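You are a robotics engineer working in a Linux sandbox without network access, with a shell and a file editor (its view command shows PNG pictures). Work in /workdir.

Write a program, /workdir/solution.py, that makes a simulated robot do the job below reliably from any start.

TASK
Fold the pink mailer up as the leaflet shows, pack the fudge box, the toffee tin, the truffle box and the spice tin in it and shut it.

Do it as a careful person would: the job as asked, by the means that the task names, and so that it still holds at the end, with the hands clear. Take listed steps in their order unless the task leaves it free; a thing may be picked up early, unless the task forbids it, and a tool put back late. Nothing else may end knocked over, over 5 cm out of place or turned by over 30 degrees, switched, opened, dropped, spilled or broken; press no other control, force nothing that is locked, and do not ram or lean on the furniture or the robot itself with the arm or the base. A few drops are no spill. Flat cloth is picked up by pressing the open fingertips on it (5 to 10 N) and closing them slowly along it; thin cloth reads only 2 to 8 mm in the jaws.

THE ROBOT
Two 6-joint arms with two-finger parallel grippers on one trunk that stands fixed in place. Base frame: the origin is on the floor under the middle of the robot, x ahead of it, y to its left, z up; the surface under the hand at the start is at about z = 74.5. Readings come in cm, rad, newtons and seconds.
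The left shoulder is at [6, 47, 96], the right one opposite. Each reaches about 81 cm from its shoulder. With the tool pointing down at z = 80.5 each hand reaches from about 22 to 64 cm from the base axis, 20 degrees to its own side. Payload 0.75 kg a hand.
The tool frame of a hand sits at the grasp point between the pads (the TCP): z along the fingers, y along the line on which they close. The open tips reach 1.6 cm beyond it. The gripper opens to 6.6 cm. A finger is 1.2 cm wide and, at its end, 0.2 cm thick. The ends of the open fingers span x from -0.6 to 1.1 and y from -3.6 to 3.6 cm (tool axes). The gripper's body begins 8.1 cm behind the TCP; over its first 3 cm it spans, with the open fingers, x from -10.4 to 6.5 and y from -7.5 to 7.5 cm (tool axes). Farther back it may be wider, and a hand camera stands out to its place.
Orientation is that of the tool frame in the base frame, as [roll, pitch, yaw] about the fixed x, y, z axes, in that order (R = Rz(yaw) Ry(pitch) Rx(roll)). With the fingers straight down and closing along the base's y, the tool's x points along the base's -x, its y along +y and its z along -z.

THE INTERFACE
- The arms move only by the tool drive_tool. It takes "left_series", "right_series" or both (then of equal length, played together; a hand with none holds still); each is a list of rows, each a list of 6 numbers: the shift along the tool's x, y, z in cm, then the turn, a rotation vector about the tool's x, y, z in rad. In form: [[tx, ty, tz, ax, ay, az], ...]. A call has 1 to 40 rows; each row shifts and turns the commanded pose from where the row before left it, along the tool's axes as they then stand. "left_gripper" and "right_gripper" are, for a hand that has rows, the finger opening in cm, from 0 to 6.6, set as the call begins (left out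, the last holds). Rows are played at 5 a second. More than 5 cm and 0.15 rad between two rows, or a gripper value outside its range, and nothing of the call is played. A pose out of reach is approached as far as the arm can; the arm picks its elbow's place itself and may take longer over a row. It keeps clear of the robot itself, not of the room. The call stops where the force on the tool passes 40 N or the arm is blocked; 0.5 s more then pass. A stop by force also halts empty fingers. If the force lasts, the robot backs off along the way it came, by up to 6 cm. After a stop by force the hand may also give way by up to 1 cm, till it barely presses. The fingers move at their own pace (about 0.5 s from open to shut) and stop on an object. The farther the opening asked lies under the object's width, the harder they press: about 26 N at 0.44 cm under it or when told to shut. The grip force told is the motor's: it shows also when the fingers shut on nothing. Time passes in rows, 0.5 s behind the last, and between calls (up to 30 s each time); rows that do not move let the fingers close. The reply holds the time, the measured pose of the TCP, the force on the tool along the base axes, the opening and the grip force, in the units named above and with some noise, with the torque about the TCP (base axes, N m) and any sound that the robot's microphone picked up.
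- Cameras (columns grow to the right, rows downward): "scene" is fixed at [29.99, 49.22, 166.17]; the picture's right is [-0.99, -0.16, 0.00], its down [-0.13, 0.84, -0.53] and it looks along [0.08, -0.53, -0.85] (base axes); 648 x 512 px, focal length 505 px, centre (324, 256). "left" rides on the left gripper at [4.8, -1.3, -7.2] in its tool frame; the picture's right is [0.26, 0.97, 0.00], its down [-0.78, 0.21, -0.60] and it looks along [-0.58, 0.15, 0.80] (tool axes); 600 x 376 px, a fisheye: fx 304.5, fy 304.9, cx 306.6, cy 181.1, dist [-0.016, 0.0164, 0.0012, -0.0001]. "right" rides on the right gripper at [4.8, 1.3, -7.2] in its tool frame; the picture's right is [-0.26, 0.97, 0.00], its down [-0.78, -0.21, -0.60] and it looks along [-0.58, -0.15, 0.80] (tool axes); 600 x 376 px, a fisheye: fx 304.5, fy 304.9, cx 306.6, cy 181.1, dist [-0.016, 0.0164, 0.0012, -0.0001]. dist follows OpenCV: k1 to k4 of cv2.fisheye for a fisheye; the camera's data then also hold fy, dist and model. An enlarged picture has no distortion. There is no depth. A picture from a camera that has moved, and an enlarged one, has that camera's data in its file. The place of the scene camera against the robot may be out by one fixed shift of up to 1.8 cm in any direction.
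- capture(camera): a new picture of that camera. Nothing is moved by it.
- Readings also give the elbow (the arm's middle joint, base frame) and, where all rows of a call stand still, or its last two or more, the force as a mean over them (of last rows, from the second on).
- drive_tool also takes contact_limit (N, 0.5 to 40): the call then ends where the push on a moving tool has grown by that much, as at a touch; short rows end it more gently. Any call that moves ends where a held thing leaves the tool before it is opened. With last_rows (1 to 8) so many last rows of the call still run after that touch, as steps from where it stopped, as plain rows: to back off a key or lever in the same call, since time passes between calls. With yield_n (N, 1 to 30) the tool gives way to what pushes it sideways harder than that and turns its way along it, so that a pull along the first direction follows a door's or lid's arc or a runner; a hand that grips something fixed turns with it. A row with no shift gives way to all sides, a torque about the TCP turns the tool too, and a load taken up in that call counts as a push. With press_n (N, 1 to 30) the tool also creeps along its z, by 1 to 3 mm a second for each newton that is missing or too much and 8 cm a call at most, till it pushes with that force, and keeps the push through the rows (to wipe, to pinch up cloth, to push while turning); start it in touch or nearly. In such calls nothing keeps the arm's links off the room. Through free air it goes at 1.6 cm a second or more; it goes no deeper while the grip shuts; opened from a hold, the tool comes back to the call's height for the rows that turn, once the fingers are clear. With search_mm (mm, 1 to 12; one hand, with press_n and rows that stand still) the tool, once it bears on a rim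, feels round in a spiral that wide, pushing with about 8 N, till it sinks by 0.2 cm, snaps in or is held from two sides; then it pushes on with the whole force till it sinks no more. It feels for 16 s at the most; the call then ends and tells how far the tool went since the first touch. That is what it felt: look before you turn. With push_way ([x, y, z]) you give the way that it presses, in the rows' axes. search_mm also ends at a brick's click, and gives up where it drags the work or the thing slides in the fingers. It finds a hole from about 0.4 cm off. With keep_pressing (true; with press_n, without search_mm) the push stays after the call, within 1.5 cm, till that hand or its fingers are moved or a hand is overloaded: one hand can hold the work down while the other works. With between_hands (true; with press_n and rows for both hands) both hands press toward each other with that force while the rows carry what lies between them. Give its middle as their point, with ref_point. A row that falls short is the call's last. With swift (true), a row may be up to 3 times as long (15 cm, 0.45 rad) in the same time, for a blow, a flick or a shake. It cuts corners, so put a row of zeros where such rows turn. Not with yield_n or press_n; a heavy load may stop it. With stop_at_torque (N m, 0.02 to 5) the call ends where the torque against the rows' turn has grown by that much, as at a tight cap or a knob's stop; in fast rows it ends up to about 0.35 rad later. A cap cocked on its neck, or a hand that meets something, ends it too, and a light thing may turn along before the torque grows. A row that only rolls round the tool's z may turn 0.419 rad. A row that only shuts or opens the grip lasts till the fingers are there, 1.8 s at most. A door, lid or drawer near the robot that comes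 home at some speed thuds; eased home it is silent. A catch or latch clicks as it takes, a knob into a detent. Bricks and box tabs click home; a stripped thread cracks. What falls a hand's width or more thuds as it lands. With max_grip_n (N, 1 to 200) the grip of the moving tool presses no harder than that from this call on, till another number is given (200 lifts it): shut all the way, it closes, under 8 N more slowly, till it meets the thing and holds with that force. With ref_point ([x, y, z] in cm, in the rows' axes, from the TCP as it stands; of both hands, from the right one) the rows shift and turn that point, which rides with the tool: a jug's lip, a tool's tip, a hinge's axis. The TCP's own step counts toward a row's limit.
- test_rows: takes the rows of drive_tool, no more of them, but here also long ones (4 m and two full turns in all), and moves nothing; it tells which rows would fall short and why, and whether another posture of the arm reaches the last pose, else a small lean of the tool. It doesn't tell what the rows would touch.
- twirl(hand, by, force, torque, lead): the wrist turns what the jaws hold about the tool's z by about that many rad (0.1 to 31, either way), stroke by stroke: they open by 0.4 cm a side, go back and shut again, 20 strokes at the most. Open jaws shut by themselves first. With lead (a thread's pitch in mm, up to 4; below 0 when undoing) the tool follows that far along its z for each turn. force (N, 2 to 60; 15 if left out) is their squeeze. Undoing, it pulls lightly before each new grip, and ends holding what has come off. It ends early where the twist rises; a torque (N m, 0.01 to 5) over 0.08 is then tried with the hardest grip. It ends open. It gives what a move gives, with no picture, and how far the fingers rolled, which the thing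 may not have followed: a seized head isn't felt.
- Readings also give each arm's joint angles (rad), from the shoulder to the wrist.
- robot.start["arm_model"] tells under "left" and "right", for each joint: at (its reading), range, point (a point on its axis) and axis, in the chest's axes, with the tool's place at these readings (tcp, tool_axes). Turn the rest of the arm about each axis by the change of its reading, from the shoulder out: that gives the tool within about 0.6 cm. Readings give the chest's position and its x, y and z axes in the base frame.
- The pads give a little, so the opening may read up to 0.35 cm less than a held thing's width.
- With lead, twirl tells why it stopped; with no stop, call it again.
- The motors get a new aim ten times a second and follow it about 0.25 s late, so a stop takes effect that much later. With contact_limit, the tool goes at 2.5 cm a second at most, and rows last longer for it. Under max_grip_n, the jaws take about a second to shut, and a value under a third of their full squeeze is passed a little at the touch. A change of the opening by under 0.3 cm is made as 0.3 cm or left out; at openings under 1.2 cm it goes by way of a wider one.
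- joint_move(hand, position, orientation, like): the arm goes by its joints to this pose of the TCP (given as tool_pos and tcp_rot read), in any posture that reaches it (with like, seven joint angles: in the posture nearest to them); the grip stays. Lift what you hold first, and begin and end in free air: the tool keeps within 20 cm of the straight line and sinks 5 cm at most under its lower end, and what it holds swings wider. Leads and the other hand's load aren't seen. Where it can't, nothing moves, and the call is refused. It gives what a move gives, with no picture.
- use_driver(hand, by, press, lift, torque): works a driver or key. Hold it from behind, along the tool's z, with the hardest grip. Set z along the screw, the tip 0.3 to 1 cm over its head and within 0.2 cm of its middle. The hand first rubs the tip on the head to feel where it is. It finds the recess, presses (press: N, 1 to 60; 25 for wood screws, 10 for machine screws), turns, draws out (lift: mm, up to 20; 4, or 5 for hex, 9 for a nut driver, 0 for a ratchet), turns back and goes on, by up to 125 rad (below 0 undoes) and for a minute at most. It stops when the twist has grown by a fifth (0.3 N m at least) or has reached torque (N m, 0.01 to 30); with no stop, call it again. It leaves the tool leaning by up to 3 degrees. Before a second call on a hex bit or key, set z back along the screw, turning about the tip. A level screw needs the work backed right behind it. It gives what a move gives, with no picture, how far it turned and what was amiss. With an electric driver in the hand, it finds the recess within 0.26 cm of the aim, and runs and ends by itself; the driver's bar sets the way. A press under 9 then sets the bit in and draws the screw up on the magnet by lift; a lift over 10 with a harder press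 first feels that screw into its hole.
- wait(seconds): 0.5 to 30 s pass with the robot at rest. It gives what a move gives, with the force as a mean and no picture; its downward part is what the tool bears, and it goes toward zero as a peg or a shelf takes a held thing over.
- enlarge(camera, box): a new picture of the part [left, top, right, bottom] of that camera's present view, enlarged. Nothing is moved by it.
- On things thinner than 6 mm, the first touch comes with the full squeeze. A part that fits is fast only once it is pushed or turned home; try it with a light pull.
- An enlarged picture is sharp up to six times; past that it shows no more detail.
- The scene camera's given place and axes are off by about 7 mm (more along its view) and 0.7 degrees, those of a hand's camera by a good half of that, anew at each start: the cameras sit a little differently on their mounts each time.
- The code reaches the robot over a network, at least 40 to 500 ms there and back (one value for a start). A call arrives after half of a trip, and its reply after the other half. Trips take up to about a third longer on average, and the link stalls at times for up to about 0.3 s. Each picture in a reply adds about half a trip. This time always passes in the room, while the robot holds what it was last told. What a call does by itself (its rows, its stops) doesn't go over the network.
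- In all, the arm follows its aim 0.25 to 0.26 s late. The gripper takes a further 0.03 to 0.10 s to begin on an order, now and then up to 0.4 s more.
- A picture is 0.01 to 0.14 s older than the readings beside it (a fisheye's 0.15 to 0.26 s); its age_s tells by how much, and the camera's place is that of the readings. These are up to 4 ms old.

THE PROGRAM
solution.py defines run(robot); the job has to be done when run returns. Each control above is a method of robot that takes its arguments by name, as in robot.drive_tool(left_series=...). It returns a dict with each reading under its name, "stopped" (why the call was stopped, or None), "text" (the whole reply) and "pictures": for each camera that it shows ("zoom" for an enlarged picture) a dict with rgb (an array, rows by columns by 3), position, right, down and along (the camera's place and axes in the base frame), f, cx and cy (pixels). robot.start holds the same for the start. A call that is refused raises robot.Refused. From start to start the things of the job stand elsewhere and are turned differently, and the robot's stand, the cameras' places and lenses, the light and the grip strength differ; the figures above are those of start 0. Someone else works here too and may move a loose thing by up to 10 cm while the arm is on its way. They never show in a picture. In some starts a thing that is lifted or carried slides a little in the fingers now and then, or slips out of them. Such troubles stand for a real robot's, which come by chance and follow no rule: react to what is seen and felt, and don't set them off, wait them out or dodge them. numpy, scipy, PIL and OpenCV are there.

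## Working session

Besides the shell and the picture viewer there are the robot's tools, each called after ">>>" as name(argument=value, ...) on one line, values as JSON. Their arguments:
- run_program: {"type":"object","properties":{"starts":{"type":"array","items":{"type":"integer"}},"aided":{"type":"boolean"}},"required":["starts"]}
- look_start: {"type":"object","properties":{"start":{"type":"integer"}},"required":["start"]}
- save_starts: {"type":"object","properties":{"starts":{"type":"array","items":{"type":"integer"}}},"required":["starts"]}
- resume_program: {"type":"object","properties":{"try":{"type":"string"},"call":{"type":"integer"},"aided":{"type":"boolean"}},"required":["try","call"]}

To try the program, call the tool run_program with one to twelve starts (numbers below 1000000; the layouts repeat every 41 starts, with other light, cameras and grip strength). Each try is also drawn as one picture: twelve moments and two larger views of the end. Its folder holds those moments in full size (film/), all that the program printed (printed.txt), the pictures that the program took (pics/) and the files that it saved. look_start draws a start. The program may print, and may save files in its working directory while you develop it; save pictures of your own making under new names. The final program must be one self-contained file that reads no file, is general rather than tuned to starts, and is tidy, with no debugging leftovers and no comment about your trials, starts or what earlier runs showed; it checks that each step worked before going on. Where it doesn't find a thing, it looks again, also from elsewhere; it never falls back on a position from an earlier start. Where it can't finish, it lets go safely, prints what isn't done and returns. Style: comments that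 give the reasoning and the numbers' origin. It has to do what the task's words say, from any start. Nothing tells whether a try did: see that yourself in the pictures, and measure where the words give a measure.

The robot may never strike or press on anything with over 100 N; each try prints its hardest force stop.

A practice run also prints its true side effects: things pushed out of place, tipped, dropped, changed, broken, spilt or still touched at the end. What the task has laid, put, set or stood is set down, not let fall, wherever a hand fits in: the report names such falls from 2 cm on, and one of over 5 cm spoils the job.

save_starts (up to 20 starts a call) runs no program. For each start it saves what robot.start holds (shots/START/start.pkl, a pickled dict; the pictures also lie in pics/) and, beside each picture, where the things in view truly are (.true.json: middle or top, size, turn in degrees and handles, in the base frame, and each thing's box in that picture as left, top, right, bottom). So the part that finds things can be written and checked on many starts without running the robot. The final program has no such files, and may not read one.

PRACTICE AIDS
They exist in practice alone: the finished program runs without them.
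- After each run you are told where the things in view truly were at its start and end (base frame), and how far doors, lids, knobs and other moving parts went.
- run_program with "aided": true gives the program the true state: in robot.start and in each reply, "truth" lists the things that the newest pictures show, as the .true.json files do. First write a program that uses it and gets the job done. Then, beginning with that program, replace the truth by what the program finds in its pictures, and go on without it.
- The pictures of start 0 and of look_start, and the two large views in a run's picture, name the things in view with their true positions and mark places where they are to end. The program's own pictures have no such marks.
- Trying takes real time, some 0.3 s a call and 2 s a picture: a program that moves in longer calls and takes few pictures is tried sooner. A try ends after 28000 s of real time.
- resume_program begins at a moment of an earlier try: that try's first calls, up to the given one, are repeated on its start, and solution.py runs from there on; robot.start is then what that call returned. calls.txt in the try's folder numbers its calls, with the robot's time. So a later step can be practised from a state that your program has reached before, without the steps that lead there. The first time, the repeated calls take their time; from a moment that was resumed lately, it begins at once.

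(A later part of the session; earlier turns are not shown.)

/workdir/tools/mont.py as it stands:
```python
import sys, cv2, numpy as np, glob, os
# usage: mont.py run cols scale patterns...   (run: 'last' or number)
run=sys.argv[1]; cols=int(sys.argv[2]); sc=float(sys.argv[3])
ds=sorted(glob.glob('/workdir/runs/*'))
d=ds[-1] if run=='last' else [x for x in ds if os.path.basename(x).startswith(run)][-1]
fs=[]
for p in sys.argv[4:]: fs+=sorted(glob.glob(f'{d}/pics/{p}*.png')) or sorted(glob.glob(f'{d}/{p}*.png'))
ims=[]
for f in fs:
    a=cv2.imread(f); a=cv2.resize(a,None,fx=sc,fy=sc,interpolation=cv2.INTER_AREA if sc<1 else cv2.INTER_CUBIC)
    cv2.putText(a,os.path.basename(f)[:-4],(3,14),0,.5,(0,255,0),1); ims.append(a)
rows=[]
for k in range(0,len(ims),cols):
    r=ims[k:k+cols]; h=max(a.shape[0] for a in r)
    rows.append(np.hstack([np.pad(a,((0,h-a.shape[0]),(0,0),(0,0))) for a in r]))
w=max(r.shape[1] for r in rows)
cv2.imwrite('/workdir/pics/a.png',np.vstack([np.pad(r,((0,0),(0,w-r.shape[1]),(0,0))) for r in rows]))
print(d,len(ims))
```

```bash
cd /workdir; cat solution.py
```

```text
import sys; sys.path.insert(0,'/workdir/dev')
from job import *
def run(robot):
    b=Job(robot); b.show='LID LWG RWG TF'.split(); h='right'; a=b.A[h]; s=a.s; t=tip(); L=b.A['left']; U=b.M[:,0]
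    def tell(tag,keep=True): b.look(f'{tag} {a.open} {a.F.round()} {L.F.round()}',P=(0,0,9),rad=13,keep=keep)
    b.travel('right',(np.array([33,-27,100.]),DOWN))
    RL=lean(1,35,100,90); P=np.array([6.6,0,4.]); b.travel('left',b.at(P+[1.5,0,0]-3*RL[:,2],RL,t),0); b.follow('left',[P+[1.5,0,0],P],RL,t,.8); ql=L.ik(*b.at(P,RL,t))
    # lid, flap, distance from the hinge, lean, opening, load
    K=np.array([(32,-25,4.7,5,6.6,0),(32,0,4.7,5,6.6,0),(32,30,4.6,8,6.6,1),(33,60,4.5,12,6.6,2),(33,80,4.3,15,6.6,4),(34,100,4.1,20,6.6,5),(35,116,4,25,6.6,6),(35,116,4,25,4.,6),
       (45,116,4,25,4.1,6),(55,116,4,25,4.3,6),(65,114,3.7,22,4.6,5),(75,104,2,10,4.8,2),(86,85,.2,-3,5,0)])
    def pose(k):
        R=lean(s,k[3],0,0); f=-np.sign(R[0,1]); return b.at(point('TF',{'BW':89,'LID':k[0],'TF':k[1]},(22.42+k[2],0,-.1)),R,tip(f,k[4])),tip(f,k[4])
    b.travel(h,pose(K[0])[0],6.6); last=pose(K[0])[0]
    for i,k in enumerate(K[1:],1):
        p,tt=pose(k); q=a.line([p],1.,last); last=p; ph=np.radians(k[0]+k[1]); F=np.linspace(K[i-1,5],k[5],len(q)+1)[1:]; n=b.M@[-np.cos(ph),0,-np.sin(ph)]
        assert b.play({h:loaded(s,q,np.outer(F,n),tt),'left':loaded(1,np.tile(ql,(len(q),1)),np.outer(-F*max(0,-np.cos(ph)),U),t)},{h:k[4]})
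        if i>1: tell(k[:2])
    b.rise(h,by=6); tell('free',False)
```

>>> resume_program(try="094_start5", call=426, aided=true)

```text
start 5: the program crashed; ended at 741 s after 19 calls; force stops 1, the hardest at 40 N; side effects: none; picture: runs/102_start5/film.png
truly, at the start (base frame, cm): pink mailer middle [33.4, -2.4, 74.6], turned -93.0 degrees; fudge box middle [41.5, 40.4, 76.3], turned 143.0 degrees; pink mailer inside top [33.8, -2.4, 74.8], turned -93.0 degrees; toffee tin middle [35.6, 33.6, 76.3], turned 132.0 degrees; truffle box middle [34.4, -45.9, 76.3], turned 6.0 degrees; spice tin middle [34.0, -36.9, 76.3], turned -5.0 degrees; pink mailer left outer wall middle [34.2, 9.8, 74.6], turned to -0.0 degrees (shut 90.0, open 0.0); pink mailer left wall top middle [34.4, 13.1, 74.6], turned to 0.0 degrees (shut 90.0, open 0.0); pink mailer left inner wall middle [34.6, 16.2, 74.6], turned to 0.0 degrees (shut 90.0, open 0.0); pink mailer left front ear middle [25.7, 9.6, 74.6], turned to -0.0 degrees (shut 90.0, open 0.0); pink mailer left back ear middle [42.5, 8.6, 74.6], turned to 0.0 degrees (shut 90.0, open 0.0); pink mailer right inner wall middle [32.3, -21.0, 74.6], turned to 0.0 degrees (shut 90.0, open 0.0); pink mailer right wall top middle [32.5, -17.8, 74.6], turned to 0.0 degrees (shut 90.0, open 0.0); pink mailer front wall middle [24.9, -1.9, 74.6], turned to 0.0 degrees (shut 90.0, open 0.0); pink mailer back wall middle [42.0, -2.9, 74.6], turned to -0.0 degrees (shut 90.0, open 0.0); pink mailer right outer wall middle [32.7, -14.6, 74.6], turned to -0.0 degrees (shut 90.0, open 0.0)
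truly, at the end (base frame, cm): pink mailer middle [34.3, -3.1, 74.6], turned -77.0 degrees; fudge box middle [35.3, 2.5, 75.8], turned 13.0 degrees; pink mailer inside top [34.6, -3.1, 74.8], turned -77.0 degrees; toffee tin middle [37.5, -3.2, 75.8], turned 47.0 degrees; truffle box middle [37.6, -8.4, 75.8], turned -165.0 degrees; spice tin middle [33.0, -4.0, 75.8], turned 90.0 degrees; pink mailer back wall middle [39.7, -1.9, 77.6], turned to 91.2 degrees (shut 90.0, open 0.0); pink mailer tuck flap middle [32.6, -3.5, 91.9], turned to 1.5 degrees (shut 90.0, open 0.0); pink mailer lid middle [36.8, -2.5, 85.1], turned to 30.8 degrees (shut 90.0, open 0.0); pink mailer left inner wall middle [32.3, 5.3, 77.6], turned to 88.5 degrees (shut 90.0, open 0.0); pink mailer left lid wing middle [33.1, 5.3, 84.1], turned to 82.4 degrees (shut 90.0, open 0.0); pink mailer left outer wall middle [32.1, 6.0, 77.6], turned to 89.5 degrees (shut 90.0, open 0.0); pink mailer right lid wing middle [36.9, -11.2, 84.1], turned to 82.4 degrees (shut 90.0, open 0.0); pink mailer left wall top middle [32.2, 5.6, 80.4], turned to 90.8 degrees (shut 90.0, open 0.0); pink mailer right inner wall middle [36.2, -11.6, 77.6], turned to 87.8 degrees (shut 90.0, open 0.0); pink mailer right outer wall middle [36.4, -12.3, 77.6], turned to 89.5 degrees (shut 90.0, open 0.0)
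truly, parts that move: pink mailer left outer wall turns from 90 (shut) to 0 (open) degrees: -0 at the start, -0 to 89.5 on the way, 89.5 at the end; pink mailer left wall top turns from 90 (shut) to 0 (open) degrees: 0 at the start, 0 to 90.8 on the way, 90.8 at the end; pink mailer left inner wall turns from 90 (shut) to 0 (open) degrees: 0 at the start, 0 to 88.5 on the way, 88.5 at the end; pink mailer left front ear turns from 90 (shut) to 0 (open) degrees: -0 at the start, -0 to 89.5 on the way, 89.5 at the end; pink mailer left back ear turns from 90 (shut) to 0 (open) degrees: 0 at the start, 0 to 0 on the way, 0 at the end; pink mailer right inner wall turns from 90 (shut) to 0 (open) degrees: 0 at the start, 0 to 87.8 on the way, 87.8 at the end; pink mailer right wall top turns from 90 (shut) to 0 (open) degrees: 0 at the start, 0 to 91.5 on the way, 91.5 at the end; pink mailer front wall turns from 90 (shut) to 0 (open) degrees: 0 at the start, 0 to 89.4 on the way, 89.4 at the end
state 713.3 0.36
[32. 30.] 6.61 [14. 14. 13.] [ 12. -14.  -7.] 730.8 [[35.7, -3.0, 74.6] yaw 7 tilt 0] LID=31 TF=-0 LWG=82 RWG=82
[33. 60.] 6.61 [14. 14. 22.] [ -8.   4. -11.] 732.7 [[35.5, -2.9, 74.6] yaw 8 tilt 0] LID=31 TF=-0 LWG=82 RWG=82
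[33. 80.] 6.61 [ 5.  6. 27.] [  1.   2. -11.] 734.3 [[35.3, -2.9, 74.6] yaw 9 tilt 0] LID=31 TF=-0 LWG=82 RWG=82?
[ 34. 100.] 6.61 [ 6. 11. 23.] [ -0.   6. -10.] 736.0 [[35.1, -2.9, 74.6] yaw 10 tilt 0] LID=31 TF=-0 LWG=82 RWG=82
[ 35. 116.] 6.61 [ 2. 11. 22.] [-7. 12. -7.] 737.5 [[35.1, -2.9, 74.6] yaw 10 tilt 0] LID=31 TF=3 LWG=82 RWG=82
[ 35. 116.] 4.23 [ 9. 13. 23.] [-7.  9. -9.] 739.0 [[34.3, -3.1, 74.6] yaw 13 tilt 0] LID=31 TF=1 LWG=82 RWG=82
   NOTE 740.7 ['stopped in row 3 (right hand): the force on the tool passed its limit at 40 N (the readings are from after the stop) (hand on the other arm); the commanded pose is now the measured one']
Traceback (most recent call last):
  File "solution.py", line 16, in run
    assert b.play({h:loaded(s,q,np.outer(F,n),tt),'left':loaded(1,np.tile(ql,(len(q),1)),np.outer(-F*max(0,-np.cos(ph)),U),t)},{h:k[4]})
           ~~~~~~^^^^^^^^^^^^^^^^^^^^^^^^^^^^^^^^^^^^^^^^^^^^^^^^^^^^^^^^^^^^^^^^^^^^^^^^^^^^^^^^^^^^^^^^^^^^^^^^^^^^^^^^^^^^^^^^^^^^^^^
AssertionError
```

```bash
cd /workdir; ls runs/102_start5/pics | head -40; cat runs/102_start5/printed.txt | head -30
```

```text
508_zoom.json
508_zoom.png
509_zoom.json
509_zoom.png
516_zoom.json
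516_zoom.png
518_zoom.json
518_zoom.png
520_zoom.json
520_zoom.png
522_zoom.json
522_zoom.png
524_zoom.json
524_zoom.png
526_zoom.json
526_zoom.png
state 713.3 0.36
[32. 30.] 6.61 [14. 14. 13.] [ 12. -14.  -7.] 730.8 [[35.7, -3.0, 74.6] yaw 7 tilt 0] LID=31 TF=-0 LWG=82 RWG=82
[33. 60.] 6.61 [14. 14. 22.] [ -8.   4. -11.] 732.7 [[35.5, -2.9, 74.6] yaw 8 tilt 0] LID=31 TF=-0 LWG=82 RWG=82
[33. 80.] 6.61 [ 5.  6. 27.] [  1.   2. -11.] 734.3 [[35.3, -2.9, 74.6] yaw 9 tilt 0] LID=31 TF=-0 LWG=82 RWG=82?
[ 34. 100.] 6.61 [ 6. 11. 23.] [ -0.   6. -10.] 736.0 [[35.1, -2.9, 74.6] yaw 10 tilt 0] LID=31 TF=-0 LWG=82 RWG=82
[ 35. 116.] 6.61 [ 2. 11. 22.] [-7. 12. -7.] 737.5 [[35.1, -2.9, 74.6] yaw 10 tilt 0] LID=31 TF=3 LWG=82 RWG=82
[ 35. 116.] 4.23 [ 9. 13. 23.] [-7.  9. -9.] 739.0 [[34.3, -3.1, 74.6] yaw 13 tilt 0] LID=31 TF=1 LWG=82 RWG=82
   NOTE 740.7 ['stopped in row 3 (right hand): the force on the tool passed its limit at 40 N (the readings are from after the stop) (hand on the other arm); the commanded pose is now the measured one']
Traceback (most recent call last):
  File "solution.py", line 16, in run
    assert b.play({h:loaded(s,q,np.outer(F,n),tt),'left':loaded(1,np.tile(ql,(len(q),1)),np.outer(-F*max(0,-np.cos(ph)),U),t)},{h:k[4]})
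           ~~~~~~^^^^^^^^^^^^^^^^^^^^^^^^^^^^^^^^^^^^^^^^^^^^^^^^^^^^^^^^^^^^^^^^^^^^^^^^^^^^^^^^^^^^^^^^^^^^^^^^^^^^^^^^^^^^^^^^^^^^^^^
AssertionError
```

View /workdir/runs/102_start5/film.png

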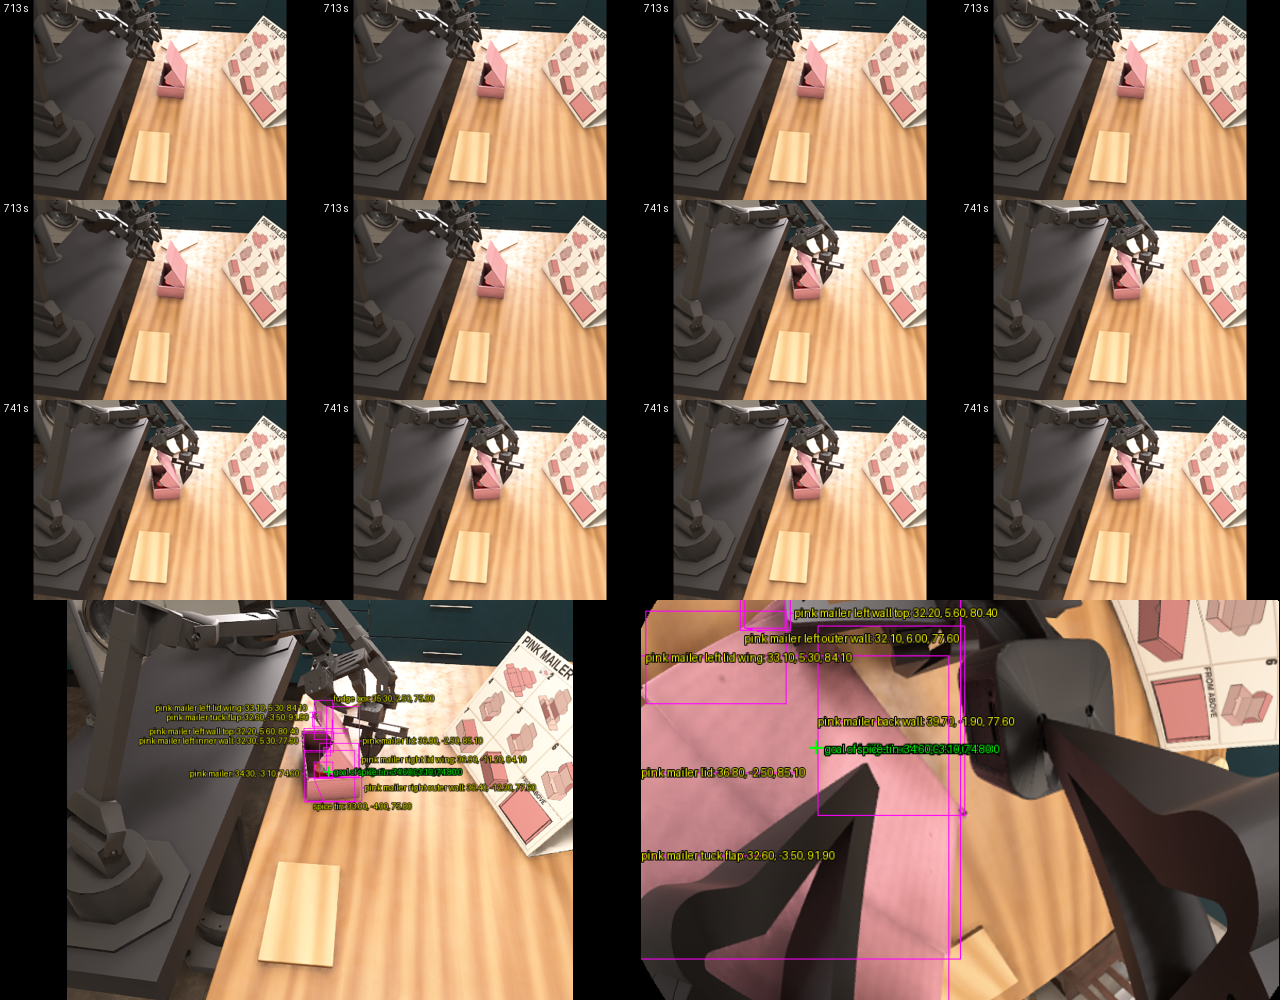

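```bash
cd /workdir; python3 tools/mont.py last 3 0.7 516 518 520 522 524 526
```

```text
/workdir/runs/102_start5 6
```

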